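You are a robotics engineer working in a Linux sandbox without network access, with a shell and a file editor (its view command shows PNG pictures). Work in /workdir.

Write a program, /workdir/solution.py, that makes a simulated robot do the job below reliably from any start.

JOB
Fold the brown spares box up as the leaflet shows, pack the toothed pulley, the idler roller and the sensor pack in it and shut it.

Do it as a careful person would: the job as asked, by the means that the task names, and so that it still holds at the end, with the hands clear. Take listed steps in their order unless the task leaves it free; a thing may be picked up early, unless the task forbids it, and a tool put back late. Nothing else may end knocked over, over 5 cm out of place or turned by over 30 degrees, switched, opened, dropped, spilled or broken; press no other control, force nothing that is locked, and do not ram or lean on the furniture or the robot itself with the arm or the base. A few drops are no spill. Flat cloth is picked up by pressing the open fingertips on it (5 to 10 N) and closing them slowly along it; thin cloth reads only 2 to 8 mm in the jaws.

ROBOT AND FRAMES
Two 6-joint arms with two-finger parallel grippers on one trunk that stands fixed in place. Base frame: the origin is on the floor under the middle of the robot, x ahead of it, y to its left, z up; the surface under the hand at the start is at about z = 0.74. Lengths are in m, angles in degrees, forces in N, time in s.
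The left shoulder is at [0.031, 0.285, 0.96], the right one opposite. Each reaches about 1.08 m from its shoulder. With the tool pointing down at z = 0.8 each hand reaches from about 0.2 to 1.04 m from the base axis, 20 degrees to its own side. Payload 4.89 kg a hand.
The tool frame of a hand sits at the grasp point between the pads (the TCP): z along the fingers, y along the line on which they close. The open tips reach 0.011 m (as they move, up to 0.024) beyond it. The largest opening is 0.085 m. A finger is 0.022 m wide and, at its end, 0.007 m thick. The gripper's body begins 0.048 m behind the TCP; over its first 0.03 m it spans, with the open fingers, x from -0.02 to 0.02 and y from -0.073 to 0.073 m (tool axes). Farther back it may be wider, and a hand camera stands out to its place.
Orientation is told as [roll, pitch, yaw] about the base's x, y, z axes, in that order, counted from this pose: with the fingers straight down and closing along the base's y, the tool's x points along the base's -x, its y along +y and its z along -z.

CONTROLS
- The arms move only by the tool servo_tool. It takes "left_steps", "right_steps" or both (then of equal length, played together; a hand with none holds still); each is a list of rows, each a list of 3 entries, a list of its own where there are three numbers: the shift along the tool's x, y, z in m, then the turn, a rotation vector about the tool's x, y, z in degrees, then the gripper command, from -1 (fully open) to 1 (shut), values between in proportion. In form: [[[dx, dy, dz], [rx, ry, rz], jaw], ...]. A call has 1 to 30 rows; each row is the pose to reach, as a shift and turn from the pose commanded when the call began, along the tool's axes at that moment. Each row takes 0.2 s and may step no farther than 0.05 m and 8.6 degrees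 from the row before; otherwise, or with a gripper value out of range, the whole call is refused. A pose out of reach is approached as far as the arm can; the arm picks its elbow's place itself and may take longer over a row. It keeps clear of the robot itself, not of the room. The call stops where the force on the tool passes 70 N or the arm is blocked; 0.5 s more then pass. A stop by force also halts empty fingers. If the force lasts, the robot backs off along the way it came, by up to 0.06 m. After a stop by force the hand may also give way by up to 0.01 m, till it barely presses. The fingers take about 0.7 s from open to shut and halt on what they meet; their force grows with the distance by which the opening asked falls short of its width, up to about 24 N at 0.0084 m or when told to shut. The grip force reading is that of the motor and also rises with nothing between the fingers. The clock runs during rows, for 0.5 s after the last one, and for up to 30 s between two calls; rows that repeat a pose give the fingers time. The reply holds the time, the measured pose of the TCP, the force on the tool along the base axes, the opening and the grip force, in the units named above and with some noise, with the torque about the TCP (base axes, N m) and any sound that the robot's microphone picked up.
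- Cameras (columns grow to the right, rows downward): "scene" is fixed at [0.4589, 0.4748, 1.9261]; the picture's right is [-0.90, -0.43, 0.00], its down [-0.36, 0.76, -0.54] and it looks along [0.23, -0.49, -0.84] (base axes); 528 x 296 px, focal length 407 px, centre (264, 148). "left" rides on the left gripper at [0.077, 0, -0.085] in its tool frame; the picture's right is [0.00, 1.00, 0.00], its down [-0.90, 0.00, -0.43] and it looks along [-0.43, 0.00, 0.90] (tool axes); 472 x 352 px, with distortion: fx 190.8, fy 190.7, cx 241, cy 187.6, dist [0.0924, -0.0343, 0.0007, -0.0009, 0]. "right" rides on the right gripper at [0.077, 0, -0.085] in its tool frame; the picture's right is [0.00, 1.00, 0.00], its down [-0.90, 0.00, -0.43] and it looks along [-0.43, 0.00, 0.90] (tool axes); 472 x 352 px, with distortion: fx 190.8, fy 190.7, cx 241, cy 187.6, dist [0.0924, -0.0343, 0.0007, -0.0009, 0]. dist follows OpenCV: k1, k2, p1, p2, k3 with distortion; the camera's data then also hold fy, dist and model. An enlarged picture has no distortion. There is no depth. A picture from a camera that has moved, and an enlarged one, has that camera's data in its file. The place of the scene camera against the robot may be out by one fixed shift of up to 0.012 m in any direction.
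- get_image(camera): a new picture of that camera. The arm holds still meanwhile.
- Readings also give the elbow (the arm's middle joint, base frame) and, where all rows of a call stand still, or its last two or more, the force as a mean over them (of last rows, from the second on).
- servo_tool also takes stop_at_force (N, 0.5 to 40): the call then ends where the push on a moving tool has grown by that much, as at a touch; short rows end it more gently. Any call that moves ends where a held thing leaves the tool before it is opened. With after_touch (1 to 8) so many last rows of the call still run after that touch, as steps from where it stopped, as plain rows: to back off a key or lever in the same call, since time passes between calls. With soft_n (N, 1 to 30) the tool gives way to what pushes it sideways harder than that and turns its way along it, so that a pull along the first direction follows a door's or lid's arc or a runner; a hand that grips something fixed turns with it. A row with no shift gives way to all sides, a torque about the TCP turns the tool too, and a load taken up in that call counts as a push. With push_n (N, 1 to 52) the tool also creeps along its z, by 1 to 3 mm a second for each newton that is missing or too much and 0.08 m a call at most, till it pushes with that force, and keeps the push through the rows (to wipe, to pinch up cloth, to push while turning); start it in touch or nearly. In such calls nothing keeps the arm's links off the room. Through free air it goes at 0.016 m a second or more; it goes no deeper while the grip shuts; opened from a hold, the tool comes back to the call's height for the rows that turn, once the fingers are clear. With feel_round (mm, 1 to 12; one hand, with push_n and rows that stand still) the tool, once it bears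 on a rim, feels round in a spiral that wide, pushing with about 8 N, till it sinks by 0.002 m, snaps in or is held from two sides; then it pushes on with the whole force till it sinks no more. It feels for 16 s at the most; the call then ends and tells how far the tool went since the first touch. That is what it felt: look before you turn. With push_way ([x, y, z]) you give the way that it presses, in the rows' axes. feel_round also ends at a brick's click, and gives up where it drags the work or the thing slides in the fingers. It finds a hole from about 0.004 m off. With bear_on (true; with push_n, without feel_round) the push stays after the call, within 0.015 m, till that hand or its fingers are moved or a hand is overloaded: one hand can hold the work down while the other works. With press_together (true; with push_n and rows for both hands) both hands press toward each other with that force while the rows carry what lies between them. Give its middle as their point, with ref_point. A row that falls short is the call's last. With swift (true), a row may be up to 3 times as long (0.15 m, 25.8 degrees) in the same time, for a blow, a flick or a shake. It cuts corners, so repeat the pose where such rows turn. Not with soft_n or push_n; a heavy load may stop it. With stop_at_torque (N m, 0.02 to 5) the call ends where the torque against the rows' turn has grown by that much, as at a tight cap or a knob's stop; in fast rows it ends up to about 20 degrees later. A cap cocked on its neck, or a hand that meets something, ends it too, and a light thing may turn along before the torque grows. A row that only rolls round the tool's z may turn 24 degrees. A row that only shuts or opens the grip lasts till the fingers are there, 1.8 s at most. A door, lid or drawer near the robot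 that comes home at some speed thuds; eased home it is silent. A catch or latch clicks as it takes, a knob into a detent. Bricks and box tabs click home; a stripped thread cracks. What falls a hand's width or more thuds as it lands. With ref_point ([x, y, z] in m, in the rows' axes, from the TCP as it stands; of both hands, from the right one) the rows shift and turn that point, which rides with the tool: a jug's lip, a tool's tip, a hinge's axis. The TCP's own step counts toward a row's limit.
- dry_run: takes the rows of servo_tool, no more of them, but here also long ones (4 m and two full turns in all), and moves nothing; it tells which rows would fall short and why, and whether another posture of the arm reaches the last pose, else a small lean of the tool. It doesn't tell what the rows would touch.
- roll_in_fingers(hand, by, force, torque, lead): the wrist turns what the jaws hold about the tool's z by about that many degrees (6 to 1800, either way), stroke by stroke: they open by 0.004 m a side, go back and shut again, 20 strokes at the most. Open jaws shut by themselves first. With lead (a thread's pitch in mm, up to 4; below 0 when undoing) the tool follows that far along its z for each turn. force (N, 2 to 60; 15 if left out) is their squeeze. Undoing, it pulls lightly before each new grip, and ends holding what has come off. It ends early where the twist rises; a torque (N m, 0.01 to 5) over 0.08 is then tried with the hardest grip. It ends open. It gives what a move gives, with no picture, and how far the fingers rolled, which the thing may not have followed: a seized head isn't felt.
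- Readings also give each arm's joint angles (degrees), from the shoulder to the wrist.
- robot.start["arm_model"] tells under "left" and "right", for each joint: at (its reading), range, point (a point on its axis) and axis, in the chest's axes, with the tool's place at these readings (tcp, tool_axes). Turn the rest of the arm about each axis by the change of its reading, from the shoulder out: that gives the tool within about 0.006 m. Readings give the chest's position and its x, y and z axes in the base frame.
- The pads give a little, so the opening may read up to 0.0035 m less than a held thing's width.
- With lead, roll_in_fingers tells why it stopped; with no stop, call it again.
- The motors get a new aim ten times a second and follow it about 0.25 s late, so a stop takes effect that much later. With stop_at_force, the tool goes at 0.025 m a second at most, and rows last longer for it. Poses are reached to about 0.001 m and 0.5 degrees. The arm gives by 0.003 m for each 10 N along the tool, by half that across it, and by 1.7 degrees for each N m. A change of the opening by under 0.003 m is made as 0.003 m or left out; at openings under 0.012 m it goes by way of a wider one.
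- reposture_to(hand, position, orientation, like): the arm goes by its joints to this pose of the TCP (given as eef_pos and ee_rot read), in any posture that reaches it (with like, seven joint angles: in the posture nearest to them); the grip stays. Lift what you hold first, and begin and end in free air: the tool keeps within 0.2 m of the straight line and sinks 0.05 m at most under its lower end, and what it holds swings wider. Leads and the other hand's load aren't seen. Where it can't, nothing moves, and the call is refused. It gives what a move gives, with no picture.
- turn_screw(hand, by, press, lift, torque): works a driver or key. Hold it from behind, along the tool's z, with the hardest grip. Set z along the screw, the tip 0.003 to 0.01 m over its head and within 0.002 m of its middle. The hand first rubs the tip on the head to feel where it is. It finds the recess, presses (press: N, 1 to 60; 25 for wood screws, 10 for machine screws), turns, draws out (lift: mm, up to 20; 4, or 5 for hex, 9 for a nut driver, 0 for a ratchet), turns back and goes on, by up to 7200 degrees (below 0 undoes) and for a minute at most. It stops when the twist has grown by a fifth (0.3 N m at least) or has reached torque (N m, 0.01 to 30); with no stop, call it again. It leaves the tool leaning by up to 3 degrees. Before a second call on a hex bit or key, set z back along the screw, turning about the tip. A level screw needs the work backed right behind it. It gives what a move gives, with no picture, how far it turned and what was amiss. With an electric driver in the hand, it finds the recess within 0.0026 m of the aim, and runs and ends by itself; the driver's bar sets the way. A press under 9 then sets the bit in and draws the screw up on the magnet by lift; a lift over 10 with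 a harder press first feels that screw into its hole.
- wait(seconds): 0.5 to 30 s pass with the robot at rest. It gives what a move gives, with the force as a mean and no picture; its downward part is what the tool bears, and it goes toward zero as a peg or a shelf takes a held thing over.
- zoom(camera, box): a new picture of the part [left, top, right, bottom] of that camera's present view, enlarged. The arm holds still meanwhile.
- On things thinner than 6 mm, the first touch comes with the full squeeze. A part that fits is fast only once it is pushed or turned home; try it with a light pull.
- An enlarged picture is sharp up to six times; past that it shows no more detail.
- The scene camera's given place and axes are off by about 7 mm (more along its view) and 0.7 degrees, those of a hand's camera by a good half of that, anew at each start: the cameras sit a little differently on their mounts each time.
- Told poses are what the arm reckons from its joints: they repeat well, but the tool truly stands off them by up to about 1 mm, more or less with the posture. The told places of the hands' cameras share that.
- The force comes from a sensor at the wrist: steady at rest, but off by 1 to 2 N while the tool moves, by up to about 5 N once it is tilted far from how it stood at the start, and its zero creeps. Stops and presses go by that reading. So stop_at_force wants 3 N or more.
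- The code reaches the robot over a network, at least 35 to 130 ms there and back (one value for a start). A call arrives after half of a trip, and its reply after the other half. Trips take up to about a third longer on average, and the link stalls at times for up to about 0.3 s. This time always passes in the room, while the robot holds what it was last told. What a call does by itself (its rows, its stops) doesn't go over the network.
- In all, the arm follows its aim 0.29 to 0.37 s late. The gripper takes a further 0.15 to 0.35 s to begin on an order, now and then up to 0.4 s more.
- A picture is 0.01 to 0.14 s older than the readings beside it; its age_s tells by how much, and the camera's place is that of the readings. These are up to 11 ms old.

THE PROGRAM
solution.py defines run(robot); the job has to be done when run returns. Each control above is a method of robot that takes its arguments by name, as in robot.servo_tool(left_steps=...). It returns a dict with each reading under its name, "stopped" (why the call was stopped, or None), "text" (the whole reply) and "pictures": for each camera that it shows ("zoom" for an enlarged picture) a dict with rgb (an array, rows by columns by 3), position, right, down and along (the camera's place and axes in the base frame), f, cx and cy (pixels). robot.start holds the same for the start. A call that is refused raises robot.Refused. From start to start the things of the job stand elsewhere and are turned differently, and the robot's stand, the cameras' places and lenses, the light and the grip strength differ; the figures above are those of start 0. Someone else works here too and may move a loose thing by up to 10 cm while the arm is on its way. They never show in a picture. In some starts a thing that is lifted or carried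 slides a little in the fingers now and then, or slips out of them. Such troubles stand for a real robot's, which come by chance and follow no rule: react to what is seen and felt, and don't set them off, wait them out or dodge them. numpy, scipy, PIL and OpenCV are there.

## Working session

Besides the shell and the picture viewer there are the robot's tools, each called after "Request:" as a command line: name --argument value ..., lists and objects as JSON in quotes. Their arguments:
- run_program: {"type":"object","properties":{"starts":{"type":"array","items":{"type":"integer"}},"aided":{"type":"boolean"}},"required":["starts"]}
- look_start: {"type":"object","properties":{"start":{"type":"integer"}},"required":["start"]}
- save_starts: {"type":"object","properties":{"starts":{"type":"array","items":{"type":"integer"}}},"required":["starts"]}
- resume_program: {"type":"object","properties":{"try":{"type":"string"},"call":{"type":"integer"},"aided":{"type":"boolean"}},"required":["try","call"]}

Start 0 reads:
time_s: 0.0
left_eef_pos: [0.5299, 0.1833, 1.0711]
left_ee_rot: [0.0, -0.1, 0.0]
left_contact_force: [0.0, 0.0, 0.0]
left_ft_torque: [0.0, 0.0, 0.0]
left_opening: 0.0852
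left_grasp_force: 0.1
left_joint angles: [12.0, 3.1, 0.0, 97.4, 100.6, 90.1, 12.0]
left_elbow: [0.081, 0.4081, 1.384]
right_eef_pos: [0.5528, -0.3191, 0.9786]
right_ee_rot: [0.0, 0.0, 0.1]
right_contact_force: [0.0, 0.0, 0.0]
right_ft_torque: [0.0, 0.0, 0.0]
right_opening: 0.0852
right_grasp_force: 0.1
right_joint angles: [-3.9, 3.9, 0.0, 110.8, 114.6, 90.0, -4.0]
right_elbow: [0.089, -0.4151, 1.3838]
chest position: [0.0001, 0.0, 0.96]
chest axes: [[1.0, 0.0004, 0.0], [-0.0004, 1.0, 0.0], [0.0, 0.0, 1.0]]
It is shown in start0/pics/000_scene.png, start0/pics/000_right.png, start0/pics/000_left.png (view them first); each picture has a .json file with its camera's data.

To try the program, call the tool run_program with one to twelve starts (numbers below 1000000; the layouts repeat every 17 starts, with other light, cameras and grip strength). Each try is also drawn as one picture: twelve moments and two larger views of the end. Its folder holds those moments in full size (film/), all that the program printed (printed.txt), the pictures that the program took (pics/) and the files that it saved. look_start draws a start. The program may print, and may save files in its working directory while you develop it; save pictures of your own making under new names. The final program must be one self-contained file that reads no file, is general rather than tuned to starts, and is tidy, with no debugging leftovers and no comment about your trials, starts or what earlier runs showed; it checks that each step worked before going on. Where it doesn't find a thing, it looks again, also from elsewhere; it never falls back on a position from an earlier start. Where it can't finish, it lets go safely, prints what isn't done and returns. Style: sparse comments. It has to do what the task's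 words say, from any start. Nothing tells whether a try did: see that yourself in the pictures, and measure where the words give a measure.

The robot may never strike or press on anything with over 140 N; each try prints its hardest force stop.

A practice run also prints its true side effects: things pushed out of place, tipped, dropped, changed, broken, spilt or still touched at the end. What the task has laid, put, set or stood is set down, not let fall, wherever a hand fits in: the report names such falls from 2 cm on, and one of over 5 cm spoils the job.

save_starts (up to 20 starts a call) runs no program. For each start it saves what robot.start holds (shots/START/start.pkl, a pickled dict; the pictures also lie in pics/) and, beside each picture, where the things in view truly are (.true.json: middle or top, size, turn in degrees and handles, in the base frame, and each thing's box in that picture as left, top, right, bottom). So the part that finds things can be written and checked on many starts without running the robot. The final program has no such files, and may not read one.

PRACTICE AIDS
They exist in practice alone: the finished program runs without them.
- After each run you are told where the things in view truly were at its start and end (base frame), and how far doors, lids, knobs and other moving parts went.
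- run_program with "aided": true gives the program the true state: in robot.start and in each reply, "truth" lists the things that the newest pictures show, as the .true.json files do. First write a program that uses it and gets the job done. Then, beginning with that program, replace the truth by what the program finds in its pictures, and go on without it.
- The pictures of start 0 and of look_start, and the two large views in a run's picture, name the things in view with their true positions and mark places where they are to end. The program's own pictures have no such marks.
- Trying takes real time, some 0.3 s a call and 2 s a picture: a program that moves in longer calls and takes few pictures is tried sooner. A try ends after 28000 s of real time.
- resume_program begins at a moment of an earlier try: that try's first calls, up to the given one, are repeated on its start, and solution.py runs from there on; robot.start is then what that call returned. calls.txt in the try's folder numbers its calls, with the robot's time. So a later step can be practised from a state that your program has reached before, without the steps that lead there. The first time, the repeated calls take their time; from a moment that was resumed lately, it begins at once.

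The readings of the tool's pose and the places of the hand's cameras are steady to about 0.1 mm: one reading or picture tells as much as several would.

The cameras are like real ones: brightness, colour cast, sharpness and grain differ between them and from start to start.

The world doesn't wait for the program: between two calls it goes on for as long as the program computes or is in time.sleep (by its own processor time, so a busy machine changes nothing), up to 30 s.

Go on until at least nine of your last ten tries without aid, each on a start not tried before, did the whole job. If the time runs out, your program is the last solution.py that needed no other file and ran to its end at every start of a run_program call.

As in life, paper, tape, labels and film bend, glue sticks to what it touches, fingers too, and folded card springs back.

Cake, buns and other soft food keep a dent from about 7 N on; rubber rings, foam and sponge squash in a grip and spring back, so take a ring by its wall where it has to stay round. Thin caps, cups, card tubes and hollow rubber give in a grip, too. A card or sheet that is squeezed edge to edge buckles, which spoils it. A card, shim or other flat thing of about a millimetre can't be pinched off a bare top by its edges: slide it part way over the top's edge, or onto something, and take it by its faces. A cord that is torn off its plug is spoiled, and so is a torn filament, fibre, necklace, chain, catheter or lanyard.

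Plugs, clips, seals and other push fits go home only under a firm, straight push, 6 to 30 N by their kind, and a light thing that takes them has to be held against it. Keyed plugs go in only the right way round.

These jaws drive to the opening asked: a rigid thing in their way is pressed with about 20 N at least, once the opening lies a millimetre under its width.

```bash
cd /workdir; ls -laR . | head -50; cat start0/pics/*.json; nproc; free -g; python3 -c "import numpy, scipy, cv2, PIL; print(numpy.__version__, scipy.__version__, cv2.__version__, PIL.__version__)"; pip list 2>/dev/null
```

```text
.:
total 16
drwxr-xr-x  4 agent agent 4096 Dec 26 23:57 .
drwxr-xr-x 22 root  root  4096 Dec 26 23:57 ..
drwxr-xr-x  2 agent agent 4096 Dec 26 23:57 pics
drwxr-xr-x  3 agent agent 4096 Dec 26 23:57 start0

./pics:
total 8
drwxr-xr-x 2 agent agent 4096 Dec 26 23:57 .
drwxr-xr-x 4 agent agent 4096 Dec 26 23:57 ..

./start0:
total 12
drwxr-xr-x 3 agent agent 4096 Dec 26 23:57 .
drwxr-xr-x 4 agent agent 4096 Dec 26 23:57 ..
drwxr-xr-x 2 agent agent 4096 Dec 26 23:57 pics

./start0/pics:
total 736
drwxr-xr-x 2 agent agent   4096 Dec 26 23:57 .
drwxr-xr-x 3 agent agent   4096 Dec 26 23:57 ..
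-rw-r--r-- 1 agent agent    273 Jan  1  1970 000_left.json
-rw-r--r-- 1 agent agent 212451 Jan  1  1970 000_left.png
-rw-r--r-- 1 agent agent    274 Jan  1  1970 000_right.json
-rw-r--r-- 1 agent agent 266423 Jan  1  1970 000_right.png
-rw-r--r-- 1 agent agent    197 Jan  1  1970 000_scene.json
-rw-r--r-- 1 agent agent 248096 Jan  1  1970 000_scene.png
{"position": [0.4523, 0.183, 1.1552], "right": [0.0006, 1.0, 0.0012], "down": [0.9011, -0.0011, 0.4337], "along": [0.4337, 0.0008, -0.9011], "f": 190.8, "cx": 241.0, "cy": 187.6, "fy": 190.7, "dist": [0.0924, -0.0343, 0.0007, -0.0009, 0], "model": "radial", "age_s": 0.023}{"position": [0.476, -0.3179, 1.063], "right": [-0.0007, 1.0, -0.0003], "down": [0.9021, 0.0008, 0.4314], "along": [0.4314, 0.0001, -0.9022], "f": 190.8, "cx": 241.0, "cy": 187.6, "fy": 190.7, "dist": [0.0924, -0.0343, 0.0007, -0.0009, 0], "model": "radial", "age_s": 0.037}{"position": [0.4589, 0.4748, 1.9261], "right": [-0.903, -0.4296, 0.0], "down": [-0.361, 0.7588, -0.5422], "along": [0.2329, -0.4896, -0.8403], "f": 406.6, "cx": 264.0, "cy": 148.0, "age_s": 0.093}2
               total        used        free      shared  buff/cache   available
Mem:               3           0           3           0           0           3
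Swap:              0           0           0
2.3.5 1.16.1 4.12.0 12.3.0
```

View /workdir/start0/pics/000_scene.png

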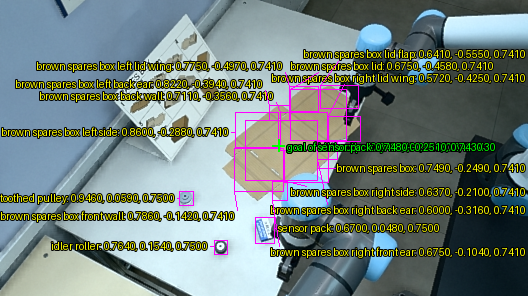

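View /workdir/start0/pics/000_right.png

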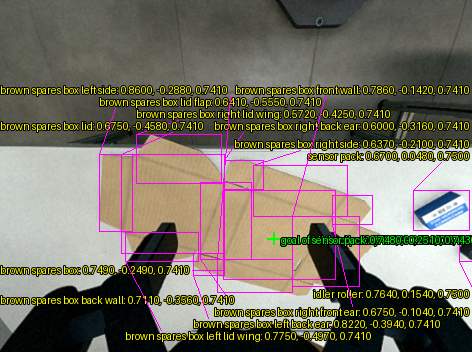

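View /workdir/start0/pics/000_left.png

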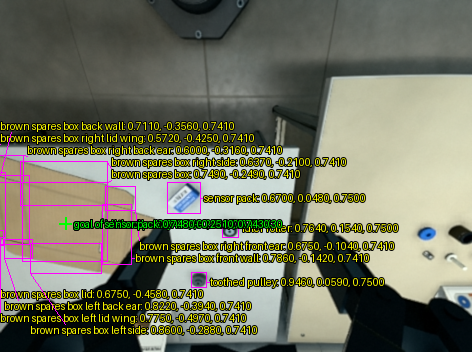

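Request:
save_starts --starts '[0,1,2,3,4,5,6,7,8,9,10,11,12,13,14,15,16]'

```text
shots/0: start.pkl, pics/000_scene.true.json, pics/000_right.true.json, pics/000_left.true.json
shots/1: start.pkl, pics/000_scene.true.json, pics/000_right.true.json, pics/000_left.true.json
shots/2: start.pkl, pics/000_scene.true.json, pics/000_right.true.json, pics/000_left.true.json
shots/3: start.pkl, pics/000_scene.true.json, pics/000_right.true.json, pics/000_left.true.json
shots/4: start.pkl, pics/000_scene.true.json, pics/000_right.true.json, pics/000_left.true.json
shots/5: start.pkl, pics/000_scene.true.json, pics/000_right.true.json, pics/000_left.true.json
shots/6: start.pkl, pics/000_scene.true.json, pics/000_right.true.json, pics/000_left.true.json
shots/7: start.pkl, pics/000_scene.true.json, pics/000_right.true.json, pics/000_left.true.json
shots/8: start.pkl, pics/000_scene.true.json, pics/000_right.true.json, pics/000_left.true.json
shots/9: start.pkl, pics/000_scene.true.json, pics/000_right.true.json, pics/000_left.true.json
shots/10: start.pkl, pics/000_scene.true.json, pics/000_right.true.json, pics/000_left.true.json
shots/11: start.pkl, pics/000_scene.true.json, pics/000_right.true.json, pics/000_left.true.json
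shots/12: start.pkl, pics/000_scene.true.json, pics/000_right.true.json, pics/000_left.true.json
shots/13: start.pkl, pics/000_scene.true.json, pics/000_right.true.json, pics/000_left.true.json
shots/14: start.pkl, pics/000_scene.true.json, pics/000_right.true.json, pics/000_left.true.json
shots/15: start.pkl, pics/000_scene.true.json, pics/000_right.true.json, pics/000_left.true.json
shots/16: start.pkl, pics/000_scene.true.json, pics/000_right.true.json, pics/000_left.true.json
```

```bash
cd /workdir; ls -R shots/0; python3 - <<'E'
import pickle, json
s=pickle.load(open('shots/0/start.pkl','rb'))
for k,v in s.items():
    if k=='pictures':
        for c,p in v.items(): print(c,{a:(b if a!='rgb' else b.shape) for a,b in p.items()})
    else: print(k,':',v)
for t in json.load(open('shots/0/pics/000_scene.true.json')): print(t)
E
cat shots/0/pics/000_scene.true.json | head -c 1500
```

```text
shots/0:
pics
start.pkl

shots/0/pics:
000_left.json
000_left.png
000_left.true.json
000_right.json
000_right.png
000_right.true.json
000_scene.json
000_scene.png
000_scene.true.json
stopped : None
text : time_s: 0.0
left_eef_pos: [0.5299, 0.1833, 1.0711]
left_ee_rot: [0.0, -0.1, 0.0]
left_contact_force: [0.0, 0.0, 0.0]
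left_ft_torque: [0.0, 0.0, 0.0]
left_opening: 0.0852
left_grasp_force: 0.1
left_joint angles: [12.0, 3.1, 0.0, 97.4, 100.6, 90.1, 12.0]
left_elbow: [0.081, 0.4081, 1.384]
right_eef_pos: [0.5528, -0.3191, 0.9786]
right_ee_rot: [0.0, 0.0, 0.1]
right_contact_force: [0.0, 0.0, 0.0]
right_ft_torque: [0.0, 0.0, 0.0]
right_opening: 0.0852
right_grasp_force: 0.1
right_joint angles: [-3.9, 3.9, 0.0, 110.8, 114.6, 90.0, -4.0]
right_elbow: [0.089, -0.4151, 1.3838]
chest position: [0.0001, 0.0, 0.96]
chest axes: [[1.0, 0.0004, 0.0], [-0.0004, 1.0, 0.0], [0.0, 0.0, 1.0]]
time_s : 0.0
left_eef_pos : [0.5299, 0.1833, 1.0711]
left_ee_rot : [0.0, -0.1, 0.0]
left_contact_force : [0.0, 0.0, 0.0]
left_ft_torque : [0.0, 0.0, 0.0]
left_opening : 0.0852
left_grasp_force : 0.1
left_joint angles : [12.0, 3.1, 0.0, 97.4, 100.6, 90.1, 12.0]
left_elbow : [0.081, 0.4081, 1.384]
right_eef_pos : [0.5528, -0.3191, 0.9786]
right_ee_rot : [0.0, 0.0, 0.1]
right_contact_force : [0.0, 0.0, 0.0]
right_ft_torque : [0.0, 0.0, 0.0]
right_opening : 0.0852
right_grasp_force : 0.1
right_joint angles : [-3.9, 3.9, 0.0, 110.8, 114.6, 90.0, -4.0]
right_elbow : [0.089, -0.4151, 1.3838]
chest position : [0.0001, 0.0, 0.96]
chest axes : [[1.0, 0.0004, 0.0], [-0.0004, 1.0, 0.0], [0.0, 0.0, 1.0]]
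scene {'position': array([0.4589, 0.4748, 1.9261]), 'right': array([-0.903 , -0.4296,  0.    ]), 'down': array([-0.361 ,  0.7588, -0.5422]), 'along': array([ 0.2329, -0.4896, -0.8403]), 'f': 406.6, 'cx': 264.0, 'cy': 148.0, 'age_s': 0.093, 'rgb': (296, 528, 3)}
right {'position': array([ 0.476 , -0.3179,  1.063 ]), 'right': array([-7.e-04,  1.e+00, -3.e-04]), 'down': array([9.021e-01, 8.000e-04, 4.314e-01]), 'along': array([ 4.314e-01,  1.000e-04, -9.022e-01]), 'f': 190.8, 'cx': 241.0, 'cy': 187.6, 'fy': 190.7, 'dist': array([ 0.0924, -0.0343,  0.0007, -0.0009,  0.    ]), 'model': 'radial', 'age_s': 0.037, 'rgb': (352, 472, 3)}
left {'position': array([0.4523, 0.183 , 1.1552]), 'right': array([6.0e-04, 1.0e+00, 1.2e-03]), 'down': array([ 0.9011, -0.0011,  0.4337]), 'along': array([ 4.337e-01,  8.000e-04, -9.011e-01]), 'f': 190.8, 'cx': 241.0, 'cy': 187.6, 'fy': 190.7, 'dist': array([ 0.0924, -0.0343,  0.0007, -0.0009,  0.    ]), 'model': 'radial', 'age_s': 0.023, 'rgb': (352, 472, 3)}
arm_model : {'left': {'at': [12.03, 3.13, 0.0, 97.37, 100.6, 90.07, 12.0], 'range': [[-170.0, 170.0], [-95.0, 112.0], [0.0, 0.0], [2.0, 164.0], [-66.0, 273.0], [-170.0, 170.0], [-175.0, 175.0]], 'point': [[0.06, 0.42, 0.0], [0.0313, 0.285, 0.0], [0.0313, 0.285, 0.0], [0.0813, 0.4083, 0.4244], [0.4582, 0.328, 0.3529], [0.4318, 0.2038, 0.3529], [0.5298, 0.183, 0.253]], 'axis': [[0.0, 0.0, -1.0], [0.2084, 0.9781, 0.0], [0.0, 0.0, 0.0], [0.2084, 0.9781, 0.0], [-0.2084, -0.9781, 0.0], [0.9781, -0.2084, 0.0016], [-0.0018, -0.0008, 1.0]], 'slides': [False, False, False, False, False, False, False], 'tcp': [0.53, 0.1831, 0.111], 'tool_axes': [[-1.0, 0.0004, -0.0018], [0.0004, 1.0, 0.0008], [0.0018, 0.0008, -1.0]]}, 'right': {'at': [-3.9, 3.86, 0.0, 110.77, 114.6, 90.05, -3.96], 'range': [[-170.0, 170.0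], [-95.0, 112.0], [0.0, 0.0], [2.0, 164.0], [-66.0, 273.0], [-170.0, 170.0], [-175.0, 175.0]], 'point': [[0.06, -0.42, 0.0], [0.0694, -0.2823, 0.0], [0.0694, -0.2823, 0.0], [0.089, -0.415, 0.424], [0.4445, -0.4392, 0.2607], [0.4532, -0.3125, 0.2607], [0.5529, -0.3194, 0.1606]], 'axis': [[0.0, 0.0, 1.0], [0.0681, 0.9977, 0.0], [0.0, 0.0, 0.0], [0.0681, 0.9977, 0.0], [-0.0681, -0.9977, 0.0], [-0.9977, 0.0681, 0.0006], [-0.0006, -0.0008, -1.0]], 'slides': [False, False, False, False, False, False, False], 'tcp': [0.5528, -0.3195, 0.0186], 'tool_axes': [[-1.0, -0.001, 0.0006], [-0.001, 1.0, -0.0008], [-0.0006, -0.0008, -1.0]]}}
time_s
things
{"time_s": 0.0, "things": [{"name": "brown spares box", "centre": [0.749, -0.249, 0.741], "size": [0.183, 0.173, 0.003], "yaw": 161.0, "tilt": 0, "foot_top_z": [0.74, 0.743], "box": [245, 120, 317, 180]}, {"name": "toothed pulley", "centre": [0.946, 0.059, 0.75], "size": [0.042, 0.042, 0.021], "yaw": -74.0, "tilt": 0, "foot_top_z": [0.74, 0.761], "box": [179, 191, 193, 205]}, {"name": "brown spares box inside", "top": [0.748, -0.251, 0.743], "size": [0.156, 0.136], "yaw": 161.0}, {"name": "idler roller", "centre": [0.764, 0.154, 0.75], "size": [0.038, 0.038, 0.02], "yaw": 24.0, "tilt": 0, "foot_top_z": [0.74, 0.76], "box": [214, 240, 227, 254]}, {"name": "sensor pack", "centre": [0.67, 0.048, 0.75], "size": [0.066, 0.04, 0.02], "yaw": -47.0, "tilt": 0, "foot_top_z": [0.74, 0.76], "box": [255, 217, 274, 243]}, {"name": "brown spares box right back ear", "centre": [0.6, -0.316, 0.741], "handles": [[0.596, -0.339, 0.741]], "moves": "turns", "axis": [-0.94, 0.33, 0.0], "pivot": [0.609, -0.288, 0.741], "now": 0.0, "shut_open": [90.0, 0.0], "box": [317, 141, 337, 159]}, {"name": "brown spares box right lid wing", "centre": [0.572, -0.425, 0.741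], "handles": [[0.553, -0.431, 0.741]], "moves": "turns", "axis": [0.33, 0.94, 0.0], "pivot": [0.593, -0.429, 0.741], "now": 0.0, "shut_open": [90.0, 0.0], "box": [328, 116, 360, 141]}, {"name": "brown spares box right side", "centre": [0.637, -0.21, 0.741], "moves": "turns", "axis": [0.33, 0.94, 0.0], "pivot": [0.662, -0.219, 0.741], "now": 
```

```bash
cd /workdir; python3 - <<'E'
import pickle, json
for t in json.load(open('shots/0/pics/000_scene.true.json'))['things']: print(t)
print()
for i in range(17):
    s=pickle.load(open(f'shots/{i}/start.pkl','rb'))
    T={}
    for c in ['scene','left','right']:
        for t in json.load(open(f'shots/{i}/pics/000_{c}.true.json'))['things']: T[t['name']]=t
    print(i, s['left_eef_pos'], s['right_eef_pos'], s['chest position'], s['pictures']['scene']['position'])
    for n,t in T.items():
        if 'moves' not in t: print('    ',n,t.get('centre',t.get('top')),t['size'],t['yaw'])
from PIL import Image
import numpy as np
ims=[pickle.load(open(f'shots/{i}/start.pkl','rb'))['pictures']['scene']['rgb'] for i in range(17)]
ims.append(ims[0]*0)
M=np.vstack([np.hstack(ims[3*r:3*r+3]) for r in range(6)])
Image.fromarray(M).save('pics/all_scene.png')
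E
```

```text
{'name': 'brown spares box', 'centre': [0.749, -0.249, 0.741], 'size': [0.183, 0.173, 0.003], 'yaw': 161.0, 'tilt': 0, 'foot_top_z': [0.74, 0.743], 'box': [245, 120, 317, 180]}
{'name': 'toothed pulley', 'centre': [0.946, 0.059, 0.75], 'size': [0.042, 0.042, 0.021], 'yaw': -74.0, 'tilt': 0, 'foot_top_z': [0.74, 0.761], 'box': [179, 191, 193, 205]}
{'name': 'brown spares box inside', 'top': [0.748, -0.251, 0.743], 'size': [0.156, 0.136], 'yaw': 161.0}
{'name': 'idler roller', 'centre': [0.764, 0.154, 0.75], 'size': [0.038, 0.038, 0.02], 'yaw': 24.0, 'tilt': 0, 'foot_top_z': [0.74, 0.76], 'box': [214, 240, 227, 254]}
{'name': 'sensor pack', 'centre': [0.67, 0.048, 0.75], 'size': [0.066, 0.04, 0.02], 'yaw': -47.0, 'tilt': 0, 'foot_top_z': [0.74, 0.76], 'box': [255, 217, 274, 243]}
{'name': 'brown spares box right back ear', 'centre': [0.6, -0.316, 0.741], 'handles': [[0.596, -0.339, 0.741]], 'moves': 'turns', 'axis': [-0.94, 0.33, 0.0], 'pivot': [0.609, -0.288, 0.741], 'now': 0.0, 'shut_open': [90.0, 0.0], 'box': [317, 141, 337, 159]}
{'name': 'brown spares box right lid wing', 'centre': [0.572, -0.425, 0.741], 'handles': [[0.553, -0.431, 0.741]], 'moves': 'turns', 'axis': [0.33, 0.94, 0.0], 'pivot': [0.593, -0.429, 0.741], 'now': 0.0, 'shut_open': [90.0, 0.0], 'box': [328, 116, 360, 141]}
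{'name': 'brown spares box right side', 'centre': [0.637, -0.21, 0.741], 'moves': 'turns', 'axis': [0.33, 0.94, 0.0], 'pivot': [0.662, -0.219, 0.741], 'now': 0.0, 'shut_open': [90.0, 0.0], 'box': [284, 150, 328, 182]}
{'name': 'brown spares box back wall', 'centre': [0.711, -0.356, 0.741], 'moves': 'turns', 'axis': [-0.94, 0.33, 0.0], 'pivot': [0.72, -0.331, 0.741], 'now': -0.0, 'shut_open': [90.0, 0.0], 'box': [280, 112, 327, 150]}
{'name': 'brown spares box lid', 'centre': [0.675, -0.458, 0.741], 'moves': 'turns', 'axis': [-0.94, 0.33, 0.0], 'pivot': [0.702, -0.381, 0.741], 'now': 0.0, 'shut_open': [90.0, 0.0], 'box': [290, 89, 346, 140]}
{'name': 'brown spares box right front ear', 'centre': [0.675, -0.104, 0.741], 'handles': [[0.686, -0.084, 0.741]], 'moves': 'turns', 'axis': [0.94, -0.33, 0.0], 'pivot': [0.664, -0.131, 0.741], 'now': -0.0, 'shut_open': [90.0, 0.0], 'box': [272, 181, 287, 200]}
{'name': 'brown spares box lid flap', 'centre': [0.641, -0.555, 0.741], 'handles': [[0.636, -0.569, 0.741]], 'moves': 'turns', 'axis': [-0.94, 0.33, 0.0], 'pivot': [0.648, -0.534, 0.741], 'now': 0.0, 'shut_open': [90.0, 0.0], 'box': [320, 85, 358, 108]}
{'name': 'brown spares box left back ear', 'centre': [0.822, -0.394, 0.741], 'handles': [[0.805, -0.412, 0.741]], 'moves': 'turns', 'axis': [-0.94, 0.33, 0.0], 'pivot': [0.833, -0.367, 0.741], 'now': 0.0, 'shut_open': [90.0, 0.0], 'box': [269, 105, 289, 120]}
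{'name': 'brown spares box left lid wing', 'centre': [0.775, -0.497, 0.741], 'handles': [[0.787, -0.514, 0.741]], 'moves': 'turns', 'axis': [-0.33, -0.94, 0.0], 'pivot': [0.757, -0.487, 0.741], 'now': 0.0, 'shut_open': [90.0, 0.0], 'box': [289, 86, 318, 111]}
{'name': 'brown spares box front wall', 'centre': [0.786, -0.142, 0.741], 'moves': 'turns', 'axis': [0.94, -0.33, 0.0], 'pivot': [0.777, -0.167, 0.741], 'now': -0.0, 'shut_open': [90.0, 0.0], 'box': [234, 148, 283, 191]}
{'name': 'brown spares box left side', 'centre': [0.86, -0.288, 0.741], 'moves': 'turns', 'axis': [-0.33, -0.94, 0.0], 'pivot': [0.835, -0.279, 0.741], 'now': 0.0, 'shut_open': [90.0, 0.0], 'box': [235, 112, 278, 147]}

0 [0.5299, 0.1833, 1.0711] [0.5528, -0.3191, 0.9786] [0.0001, 0.0, 0.96] [0.4589 0.4748 1.9261]
     brown spares box [0.749, -0.249, 0.741] [0.183, 0.173, 0.003] 161.0
     toothed pulley [0.946, 0.059, 0.75] [0.042, 0.042, 0.021] -74.0
     brown spares box inside [0.748, -0.251, 0.743] [0.156, 0.136] 161.0
     idler roller [0.764, 0.154, 0.75] [0.038, 0.038, 0.02] 24.0
     sensor pack [0.67, 0.048, 0.75] [0.066, 0.04, 0.02] -47.0
1 [0.5463, 0.2359, 1.0142] [0.5603, -0.2506, 1.0218] [-0.0, -0.0001, 0.96] [0.6292 0.8468 1.7731]
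     brown spares box [0.782, -0.113, 0.741] [0.183, 0.173, 0.003] -160.0
     toothed pulley [0.779, 0.28, 0.75] [0.042, 0.042, 0.021] -109.0
     brown spares box inside [0.783, -0.115, 0.743] [0.156, 0.136] -160.0
     idler roller [0.74, 0.136, 0.75] [0.038, 0.038, 0.02] -16.0
     sensor pack [0.861, 0.224, 0.75] [0.066, 0.04, 0.02] -174.0
2 [0.6276, 0.2765, 0.9771] [0.6657, -0.2395, 1.0453] [0.0002, -0.0001, 0.9601] [ 0.2282 -0.604   1.4435]
     brown spares box [0.596, -0.085, 0.741] [0.183, 0.173, 0.003] 166.0
     toothed pulley [0.705, 0.247, 0.75] [0.042, 0.042, 0.021] 14.0
     brown spares box inside [0.595, -0.087, 0.743] [0.156, 0.136] 166.0
     idler roller [0.585, 0.245, 0.75] [0.038, 0.038, 0.02] 175.0
     sensor pack [0.844, 0.145, 0.75] [0.066, 0.04, 0.02] 96.0
3 [0.671, 0.3372, 1.0815] [0.6603, -0.2242, 1.0593] [-0.0001, -0.0, 0.96] [0.2667 0.3604 1.6331]
     brown spares box [0.65, -0.151, 0.741] [0.183, 0.173, 0.003] -169.0
     toothed pulley [0.625, 0.118, 0.75] [0.042, 0.042, 0.021] -167.0
     brown spares box inside [0.65, -0.153, 0.743] [0.156, 0.136] -169.0
     idler roller [0.855, 0.053, 0.75] [0.038, 0.038, 0.02] 4.0
     sensor pack [0.659, 0.209, 0.75] [0.066, 0.04, 0.02] -80.0
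     leaflet [0.955, -0.231, 0.873] [0.42, 0.193, 0.265] -95.0
4 [0.6333, 0.2868, 1.0511] [0.525, -0.1954, 1.0498] [0.0, -0.0001, 0.9601] [ 0.1963 -0.962   1.7382]
     brown spares box [0.568, -0.119, 0.741] [0.183, 0.173, 0.003] 177.0
     toothed pulley [0.621, 0.197, 0.75] [0.042, 0.042, 0.021] 137.0
     brown spares box inside [0.567, -0.121, 0.743] [0.156, 0.136] 177.0
     idler roller [0.721, 0.259, 0.75] [0.038, 0.038, 0.02] -81.0
     sensor pack [0.526, 0.259, 0.75] [0.066, 0.04, 0.02] 82.0
5 [0.5992, 0.2832, 0.9741] [0.6364, -0.226, 0.9942] [-0.0002, 0.0001, 0.9601] [ 0.359  -0.7065  1.508 ]
     brown spares box [0.552, -0.082, 0.741] [0.183, 0.173, 0.003] 169.0
     toothed pulley [0.521, 0.227, 0.75] [0.042, 0.042, 0.021] -103.0
     brown spares box inside [0.552, -0.084, 0.743] [0.156, 0.136] 169.0
     idler roller [0.607, 0.191, 0.75] [0.038, 0.038, 0.02] 157.0
     sensor pack [0.714, 0.12, 0.75] [0.066, 0.04, 0.02] 50.0
6 [0.5394, 0.1528, 1.0343] [0.5542, -0.2494, 1.0351] [0.0002, -0.0001, 0.96] [ 0.5182 -0.6648  1.5715]
     brown spares box [0.742, -0.192, 0.741] [0.183, 0.173, 0.003] 161.0
     toothed pulley [0.813, 0.149, 0.75] [0.042, 0.042, 0.021] 76.0
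     brown spares box inside [0.741, -0.194, 0.743] [0.156, 0.136] 161.0
     idler roller [0.636, 0.096, 0.75] [0.038, 0.038, 0.02] -26.0
     sensor pack [0.882, 0.056, 0.75] [0.066, 0.04, 0.02] -110.0
7 [0.6378, 0.3482, 1.0356] [0.5857, -0.226, 1.0802] [-0.0, 0.0, 0.9601] [ 0.302  -0.7842  1.4041]
     brown spares box [0.655, -0.147, 0.741] [0.183, 0.173, 0.003] 164.0
     toothed pulley [0.481, 0.172, 0.75] [0.042, 0.042, 0.021] 66.0
     brown spares box inside [0.654, -0.149, 0.743] [0.156, 0.136] 164.0
     idler roller [0.545, 0.094, 0.75] [0.038, 0.038, 0.02] -34.0
     sensor pack [0.583, 0.212, 0.75] [0.066, 0.04, 0.02] 153.0
8 [0.6994, 0.3441, 0.9932] [0.6176, -0.1659, 1.016] [0.0001, -0.0001, 0.96] [ 0.3729 -0.7078  1.3857]
     brown spares box [0.766, -0.095, 0.741] [0.183, 0.173, 0.003] 172.0
     toothed pulley [0.721, 0.228, 0.75] [0.042, 0.042, 0.021] -111.0
     brown spares box inside [0.766, -0.096, 0.743] [0.156, 0.136] 172.0
     idler roller [1.003, 0.289, 0.75] [0.038, 0.038, 0.02] 66.0
     sensor pack [0.89, 0.188, 0.75] [0.066, 0.04, 0.02] 37.0
9 [0.6828, 0.3013, 1.04] [0.5425, -0.278, 1.057] [0.0002, 0.0001, 0.96] [0.33   0.3555 1.5704]
     brown spares box [0.77, -0.209, 0.742] [0.183, 0.173, 0.003] 154.0
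     toothed pulley [0.692, 0.091, 0.75] [0.042, 0.042, 0.021] -140.0
     brown spares box inside [0.769, -0.211, 0.743] [0.156, 0.136] 154.0
     idler roller [0.723, 0.255, 0.75] [0.038, 0.038, 0.02] -139.0
     sensor pack [0.806, 0.235, 0.75] [0.066, 0.04, 0.02] -31.0
10 [0.7029, 0.2304, 1.0076] [0.6438, -0.3801, 1.081] [0.0, -0.0001, 0.96] [ 0.5347 -0.9242  1.4859]
     brown spares box [0.71, -0.284, 0.741] [0.183, 0.173, 0.003] -176.0
     toothed pulley [0.567, 0.047, 0.75] [0.042, 0.042, 0.021] -75.0
     brown spares box inside [0.71, -0.286, 0.743] [0.156, 0.136] -176.0
     idler roller [0.689, 0.114, 0.75] [0.038, 0.038, 0.02] 174.0
     sensor pack [0.828, 0.018, 0.75] [0.066, 0.04, 0.02] -1.0
11 [0.6279, 0.3233, 1.0718] [0.5089, -0.2345, 1.0793] [0.0, -0.0001, 0.9599] [0.2567 0.2592 1.6131]
     brown spares box [0.687, -0.152, 0.741] [0.183, 0.173, 0.003] 172.0
     toothed pulley [0.709, 0.114, 0.75] [0.042, 0.042, 0.021] 118.0
     brown spares box inside [0.687, -0.154, 0.743] [0.156, 0.136] 172.0
     idler roller [0.616, 0.167, 0.75] [0.038, 0.038, 0.02] 99.0
     sensor pack [0.84, 0.108, 0.75] [0.066, 0.04, 0.02] -174.0
12 [0.5195, 0.2091, 1.0657] [0.6309, -0.346, 1.0673] [-0.0001, 0.0, 0.9601] [0.5561 0.6906 1.4014]
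     brown spares box [0.666, -0.204, 0.741] [0.183, 0.173, 0.003] -158.0
     toothed pulley [0.554, 0.139, 0.75] [0.042, 0.042, 0.021] 20.0
     brown spares box inside [0.666, -0.206, 0.743] [0.156, 0.136] -158.0
     idler roller [0.714, 0.118, 0.75] [0.038, 0.038, 0.02] 163.0
     sensor pack [0.733, 0.268, 0.75] [0.066, 0.04, 0.02] 29.0
13 [0.6127, 0.1901, 1.0285] [0.6642, -0.3706, 1.0088] [-0.0001, -0.0001, 0.9599] [ 0.6363 -0.8853  1.3315]
     brown spares box [0.825, -0.2, 0.741] [0.183, 0.173, 0.003] 139.0
     toothed pulley [0.872, 0.079, 0.75] [0.042, 0.042, 0.021] 154.0
     brown spares box inside [0.824, -0.201, 0.743] [0.156, 0.136] 139.0
     idler roller [0.759, 0.173, 0.75] [0.038, 0.038, 0.02] 23.0
     sensor pack [0.71, -0.012, 0.75] [0.066, 0.04, 0.02] -33.0
14 [0.5694, 0.2527, 1.079] [0.5358, -0.1643, 1.0791] [-0.0, 0.0, 0.9601] [ 0.239  -1.018   1.5935]
     brown spares box [0.718, -0.161, 0.741] [0.183, 0.173, 0.003] -172.0
     toothed pulley [0.792, 0.236, 0.75] [0.042, 0.042, 0.021] 114.0
     brown spares box inside [0.718, -0.163, 0.743] [0.156, 0.136] -172.0
     idler roller [0.792, 0.08, 0.75] [0.038, 0.038, 0.02] 80.0
     sensor pack [0.978, 0.2, 0.75] [0.066, 0.04, 0.02] 24.0
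15 [0.6418, 0.3712, 1.0744] [0.5536, -0.087, 1.0497] [-0.0001, -0.0002, 0.9599] [ 0.3266 -0.7191  1.4267]
     brown spares box [0.74, -0.046, 0.741] [0.183, 0.173, 0.003] -174.0
     toothed pulley [0.667, 0.23, 0.75] [0.042, 0.042, 0.021] -75.0
     brown spares box inside [0.74, -0.047, 0.743] [0.156, 0.136] -174.0
     idler roller [0.576, 0.181, 0.75] [0.038, 0.038, 0.02] -96.0
     sensor pack [0.734, 0.313, 0.75] [0.066, 0.04, 0.02] -44.0
16 [0.5405, 0.1486, 1.0582] [0.7057, -0.3314, 0.9836] [0.0001, -0.0, 0.9598] [0.033  0.312  1.8509]
     brown spares box [0.722, -0.175, 0.741] [0.183, 0.173, 0.003] 175.0
     toothed pulley [0.565, 0.09, 0.75] [0.042, 0.042, 0.021] -47.0
     brown spares box inside [0.722, -0.177, 0.743] [0.156, 0.136] 175.0
     idler roller [0.734, 0.143, 0.75] [0.038, 0.038, 0.02] -60.0
     sensor pack [0.651, 0.13, 0.75] [0.066, 0.04, 0.02] -178.0
     leaflet [0.989, -0.175, 0.873] [0.42, 0.193, 0.265] -85.0
```

View /workdir/pics/all_scene.png

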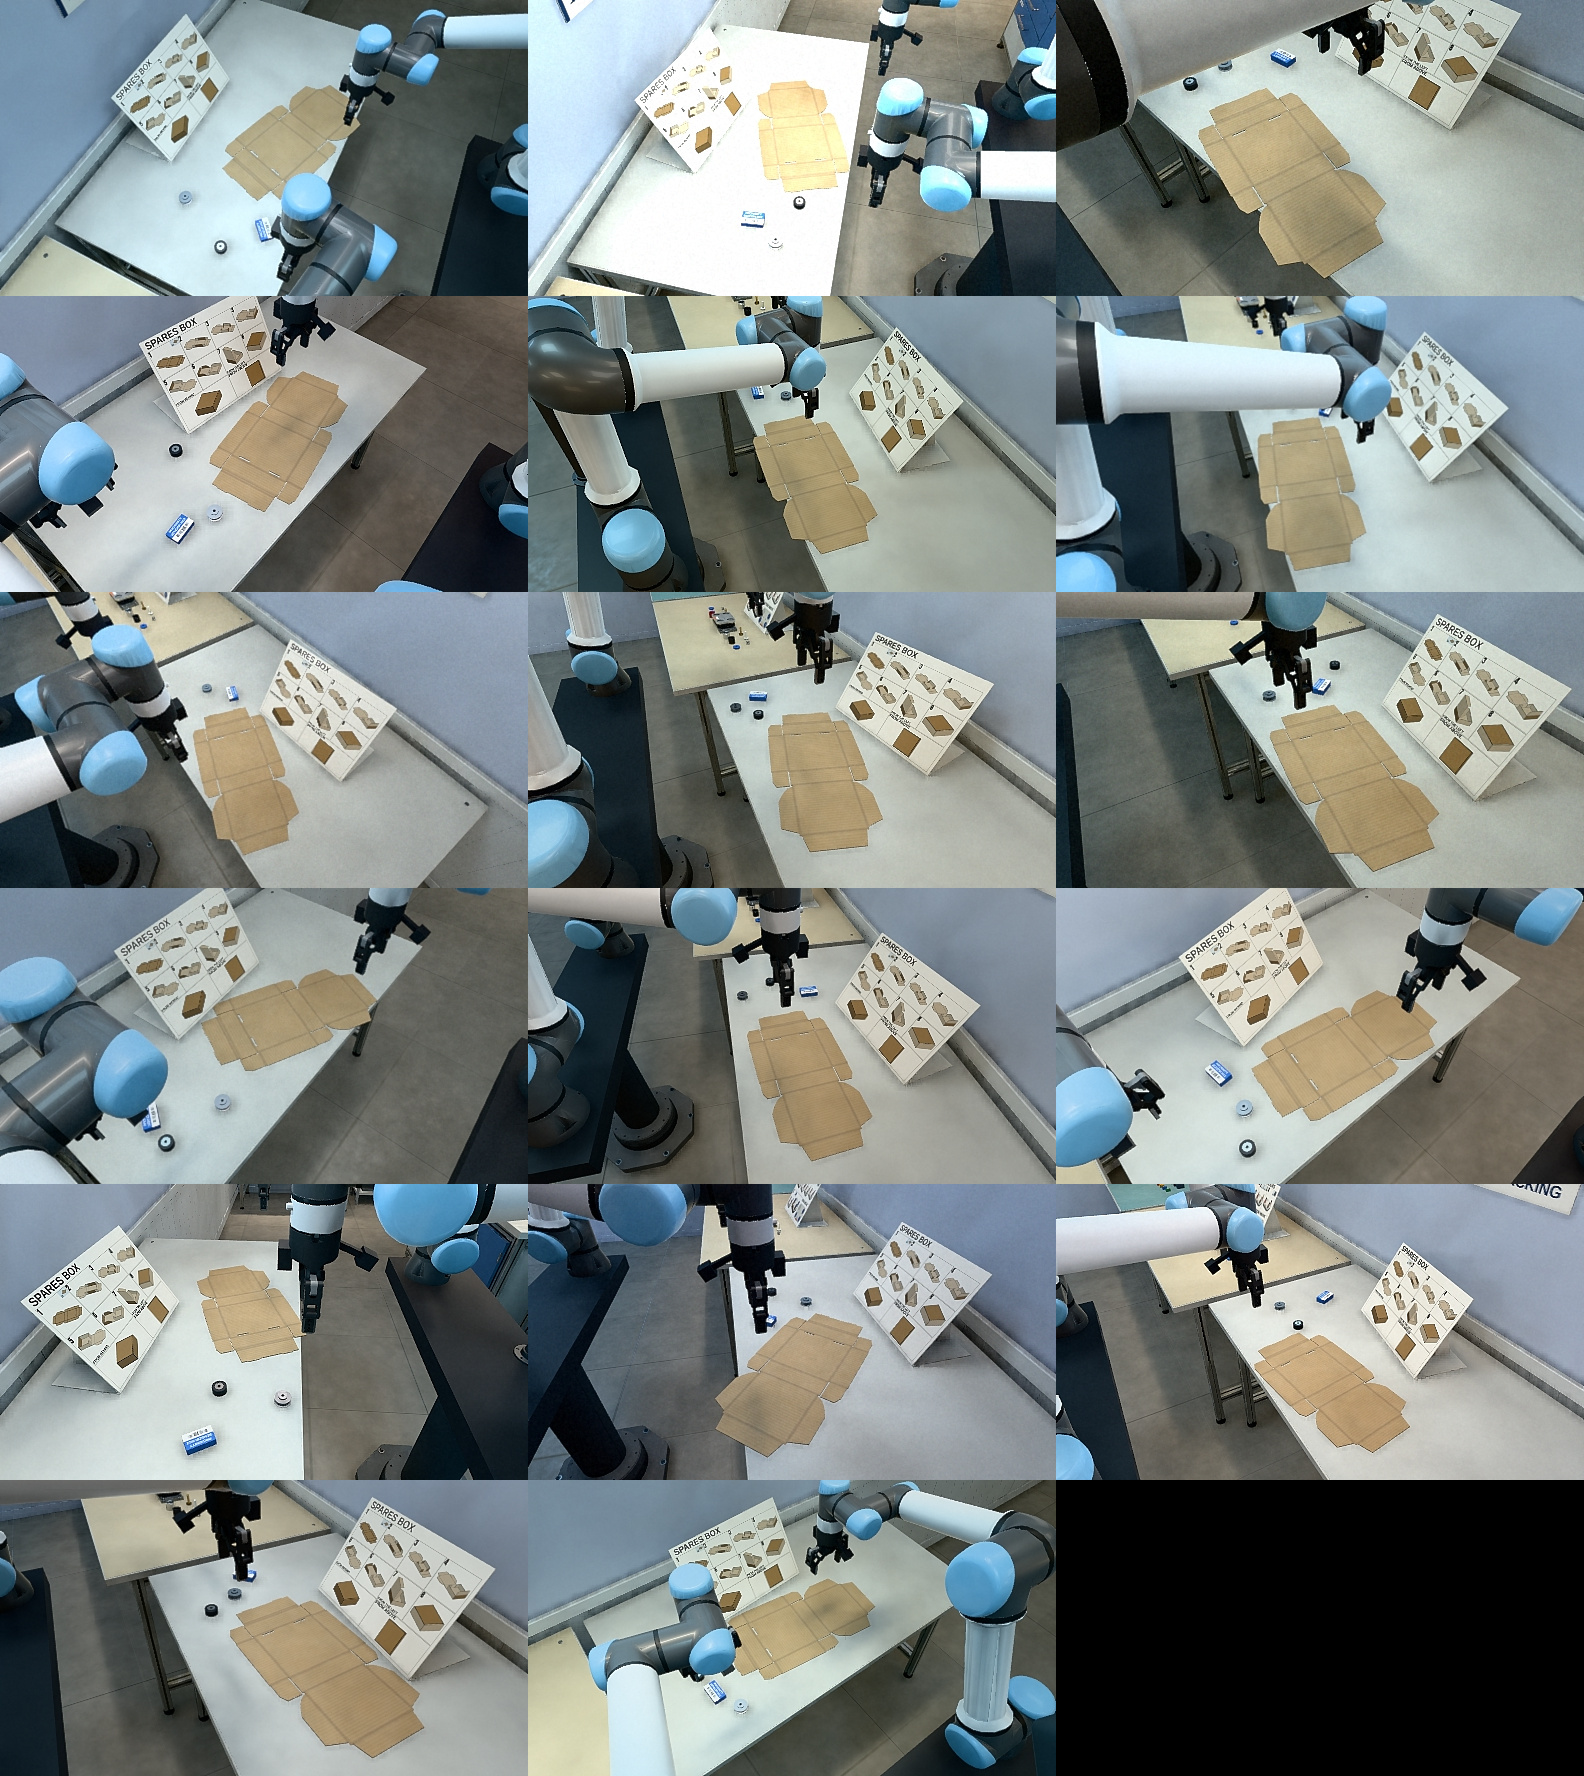

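```bash
mkdir -p /workdir/dev && cd /workdir; cat > dev/base0.py <<'E'
import numpy as np, cv2, json, pickle
from scipy.spatial.transform import Rotation as Rot
R0=np.diag([-1.,1,-1])
def rot_of(rpy): return Rot.from_euler('xyz',rpy,degrees=True).as_matrix()@R0
class Bot:
    def __init__(s,robot):
        s.r=robot; s.last=robot.start
        s.p={h:np.array(robot.start[h+'_eef_pos']) for h in('left','right')}
        s.R={h:rot_of(robot.start[h+'_ee_rot']) for h in('left','right')}
        s.jaw={'left':-1,'right':-1}
    def move(s,h,p,R,jaw=None,**kw):
        if jaw is not None: s.jaw[h]=jaw
        p=np.array(p,float)
        d=p-s.p[h]; rv=Rot.from_matrix(s.R[h].T@R).as_rotvec(degrees=True)
        n=int(max(np.linalg.norm(d)/0.04,np.linalg.norm(rv)/8,1))+1
        rows=[[list(s.R[h].T@d*(i/n)),list(rv*i/n),s.jaw[h]] for i in range(1,n+1)]
        s.last=s.r.servo_tool(**{h+'_steps':rows},**kw)
        s.p[h]=p; s.R[h]=R
        return s.last
E
cat dev/base0.py > solution.py; cat >> solution.py <<'E'
def run(robot):
    b=Bot(robot)
    r=b.move('right',[0.66,-0.23,1.02],rot_of([0,-35,0]))
    print(r['text']); print(r.keys(), list(r['pictures'].keys()))
    r=robot.get_image(camera='right')
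    print(r['text'])
    for box in ([100,120,380,330],[130,150,250,240],[230,150,350,240],[130,220,250,310],[230,220,350,310]):
        r=robot.zoom(camera='right',box=box)
        print(r['text'], {k:(v if k!='rgb' else v.shape) for k,v in r['pictures']['zoom'].items()})
    r=robot.zoom(camera='scene',box=[130,0,290,130])
    r=b.move('right',[0.70,-0.23,1.0],rot_of([0,20,0]))
    r=robot.get_image(camera='right')
E
```

```text
(no output)
```

Request:
run_program --starts '[3]' --aided true

```text
start 3: the program ran to its end; ended at 5 s after 10 calls; force stops 0; side effects: none; picture: runs/002_start3/film.png
truly, at the start (base frame, m): brown spares box middle [0.65, -0.151, 0.741], turned -169.0 degrees; toothed pulley middle [0.625, 0.118, 0.75], turned -167.0 degrees; brown spares box inside top [0.65, -0.153, 0.743], turned -169.0 degrees; idler roller middle [0.855, 0.053, 0.75], turned 4.0 degrees; sensor pack middle [0.659, 0.209, 0.75], turned -80.0 degrees; brown spares box back wall middle [0.671, -0.262, 0.741], turned to -0.0 degrees (shut 90.0, open 0.0); brown spares box right back ear middle [0.555, -0.284, 0.741], turned to 0.0 degrees (shut 90.0, open 0.0); brown spares box left back ear middle [0.787, -0.24, 0.741], turned to 0.0 degrees (shut 90.0, open 0.0); brown spares box right side middle [0.534, -0.173, 0.741], turned to 0.0 degrees (shut 90.0, open 0.0); brown spares box left side middle [0.766, -0.129, 0.741], turned to 0.0 degrees (shut 90.0, open 0.0); brown spares box lid middle [0.691, -0.368, 0.741], turned to 0.0 degrees (shut 90.0, open 0.0); brown spares box right lid wing middle [0.586, -0.392, 0.741], turned to 0.0 degrees (shut 90.0, open 0.0); brown spares box front wall middle [0.629, -0.04, 0.741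], turned to -0.0 degrees (shut 90.0, open 0.0); brown spares box left lid wing middle [0.797, -0.352, 0.741], turned to 0.0 degrees (shut 90.0, open 0.0); leaflet middle [0.955, -0.231, 0.873], turned -95.0 degrees; brown spares box wall top middle [0.623, -0.01, 0.741], turned to -0.0 degrees (shut 90.0, open 0.0)
truly, at the end (base frame, m): brown spares box middle [0.65, -0.151, 0.741], turned -169.0 degrees; toothed pulley middle [0.625, 0.118, 0.75], turned -167.0 degrees; brown spares box inside top [0.65, -0.153, 0.743], turned -169.0 degrees; idler roller middle [0.855, 0.053, 0.75], turned 4.0 degrees; sensor pack middle [0.659, 0.209, 0.75], turned -80.0 degrees; brown spares box back wall middle [0.671, -0.262, 0.741], turned to -0.0 degrees (shut 90.0, open 0.0); brown spares box left back ear middle [0.787, -0.24, 0.741], turned to 0.0 degrees (shut 90.0, open 0.0); brown spares box left side middle [0.766, -0.129, 0.741], turned to 0.0 degrees (shut 90.0, open 0.0); brown spares box lid middle [0.691, -0.368, 0.741], turned to 0.0 degrees (shut 90.0, open 0.0); brown spares box right back ear middle [0.555, -0.284, 0.741], turned to 0.0 degrees (shut 90.0, open 0.0); brown spares box left lid wing middle [0.797, -0.352, 0.741], turned to 0.0 degrees (shut 90.0, open 0.0); leaflet middle [0.955, -0.231, 0.873], turned -95.0 degrees; brown spares box right side middle [0.534, -0.173, 0.741], turned to 0.0 degrees (shut 90.0, open 0.0); brown spares box right lid wing middle [0.586, -0.392, 0.741], turned to 0.0 degrees (shut 90.0, open 0.0); brown spares box front wall middle [0.629, -0.04, 0.741], turned to -0.0 degrees (shut 90.0, open 0.0); brown spares box left front ear middle [0.745, -0.019, 0.741], turned to -0.0 degrees (shut 90.0, open 0.0)
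truly, parts that move: brown spares box back wall turns from 90 (shut) to 0 (open) degrees: -0 at the start, -0 to -0 on the way, -0 at the end; brown spares box right back ear turns from 90 (shut) to 0 (open) degrees: 0 at the start, 0 to 0 on the way, 0 at the end; brown spares box left back ear turns from 90 (shut) to 0 (open) degrees: 0 at the start, 0 to 0 on the way, 0 at the end; brown spares box right side turns from 90 (shut) to 0 (open) degrees: 0 at the start, 0 to 0 on the way, 0 at the end; brown spares box left side turns from 90 (shut) to 0 (open) degrees: 0 at the start, 0 to 0 on the way, 0 at the end; brown spares box lid turns from 90 (shut) to 0 (open) degrees: 0 at the start, 0 to 0 on the way, 0 at the end; brown spares box right lid wing turns from 90 (shut) to 0 (open) degrees: 0 at the start, 0 to 0 on the way, 0 at the end; brown spares box front wall turns from 90 (shut) to 0 (open) degrees: -0 at the start, -0 to -0 on the way, -0 at the end
 [0.172, 0.4219, 1.3701]
right_eef_pos: [0.6598, -0.2296, 1.0202]
right_ee_rot: [-0.1, -34.9, 0.0]
right_contact_force: [0.1, -0.2, -0.4]
right_ft_torque: [0.03, 0.0, 0.0]
right_opening: 0.0851
right_grasp_force: 0.0
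right_joint angles: [6.9, 9.8, 0.0, 113.9, 158.4, 94.0, 5.6]
right_elbow: [0.1308, -0.4039, 1.3791]
right joints allow a turn about the tool's z of: [170.0, -180.0]
chest position: [-0.0001, -0.0, 0.96]
chest axes: [[1.0, 0.0, 0.0], [0.0, 1.0, 0.0], [0.0, 0.0, 1.0]]
dict_keys(['stopped', 'text', 'time_s', 'left_eef_pos', 'left_ee_rot', 'left_contact_force', 'left_ft_torque', 'left_opening', 'left_grasp_force', 'left_joint angles', 'left_elbow', 'right_eef_pos', 'right_ee_rot', 'right_contact_force', 'right_ft_torque', 'right_opening', 'right_grasp_force', 'right_joint angles', 'right_elbow', "right joints allow a turn about the tool's z of", 'chest position', 'chest axes', 'truth', 'pictures']) []
taken
1.72 times; it has an f, cx and cy of its own {'position': array([ 0.5478, -0.23  ,  1.0449]), 'right': array([-1.0e-04,  1.0e+00, -1.6e-03]), 'down': array([0.4934, 0.0015, 0.8698]), 'along': array([ 8.698e-01, -7.000e-04, -4.934e-01]), 'f': 328.2, 'cx': 237.1, 'cy': 115.1, 'age_s': 0.091, 'rgb': (351, 472, 3)}
3.92 times; it has an f, cx and cy of its own {'position': array([ 0.5478, -0.23  ,  1.0449]), 'right': array([-1.0e-04,  1.0e+00, -1.6e-03]), 'down': array([0.4935, 0.0015, 0.8698]), 'along': array([ 8.698e-01, -7.000e-04, -4.935e-01]), 'f': 747.7, 'cx': 429.9, 'cy': 146.8, 'age_s': 0.088, 'rgb': (351, 472, 3)}
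3.92 times; it has an f, cx and cy of its own {'position': array([ 0.5478, -0.23  ,  1.0449]), 'right': array([-2.0e-04,  1.0e+00, -1.7e-03]), 'down': array([0.4936, 0.0016, 0.8697]), 'along': array([ 8.697e-01, -7.000e-04, -4.936e-01]), 'f': 747.7, 'cx': 48.9, 'cy': 146.8, 'age_s': 0.095, 'rgb': (351, 472, 3)}
4.02 times; it has an f, cx and cy of its own {'position': array([ 0.5478, -0.23  ,  1.0449]), 'right': array([-1.0e-04,  1.0e+00, -1.6e-03]), 'down': array([0.4937, 0.0015, 0.8696]), 'along': array([ 8.696e-01, -7.000e-04, -4.937e-01]), 'f': 767.3, 'cx': 434.7, 'cy': -126.6, 'age_s': 0.112, 'rgb': (351, 472, 3)}
4.03 times; it has an f, cx and cy of its own {'position': array([ 0.5478, -0.23  ,  1.0449]), 'right': array([-2.0e-04,  1.0e+00, -1.6e-03]), 'down': array([0.4938, 0.0015, 0.8696]), 'along': array([ 8.696e-01, -7.000e-04, -4.938e-01]), 'f': 768.0, 'cx': 44.1, 'cy': -127.0, 'age_s': 0.106, 'rgb': (351, 472, 3)}
```

```bash
cd /workdir; ls -R runs/002_start3; cat runs/002_start3/calls.txt
```

```text
runs/002_start3:
calls.txt
film
film.png
pics
printed.txt
solution.py

runs/002_start3/film:
00_0s.png
01_0s.png
02_0s.png
03_5s.png
04_5s.png
05_5s.png
06_5s.png
07_5s.png
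08_5s.png
09_5s.png
10_5s.png
11_5s.png

runs/002_start3/pics:
000_left.json
000_left.png
000_right.json
000_right.png
000_scene.json
000_scene.png
002_right.json
002_right.png
003_zoom.json
003_zoom.png
004_zoom.json
004_zoom.png
005_zoom.json
005_zoom.png
006_zoom.json
006_zoom.png
007_zoom.json
007_zoom.png
008_zoom.json
008_zoom.png
011_right.json
011_right.png
1 1.8 s servo_tool
2 1.9 s get_image
3 2.0 s zoom
4 2.2 s zoom
5 2.3 s zoom
6 2.5 s zoom
7 2.6 s zoom
8 3.0 s zoom
9 5.2 s servo_tool
10 5.3 s get_image
```

```bash
cd /workdir; cat > dev/mont.py <<'E'
import sys
from PIL import Image, ImageDraw
out=sys.argv[1]; cols=int(sys.argv[2]); sc=float(sys.argv[3]); fs=sys.argv[4:]
ims=[Image.open(f).convert('RGB') for f in fs]
ims=[i.resize((int(i.width*sc),int(i.height*sc)),Image.LANCZOS) for i in ims]
w=max(i.width for i in ims); h=max(i.height for i in ims)
M=Image.new('RGB',(w*cols,h*((len(ims)+cols-1)//cols)))
for k,i in enumerate(ims):
    ImageDraw.Draw(i).text((2,2),fs[k].split('/')[-1],fill=(255,0,0))
    M.paste(i,((k%cols)*w,(k//cols)*h))
M.save(out)
E
python3 dev/mont.py pics/m.png 2 1.6 runs/002_start3/pics/00[2-7]*.png
```

```text
(no output)
```

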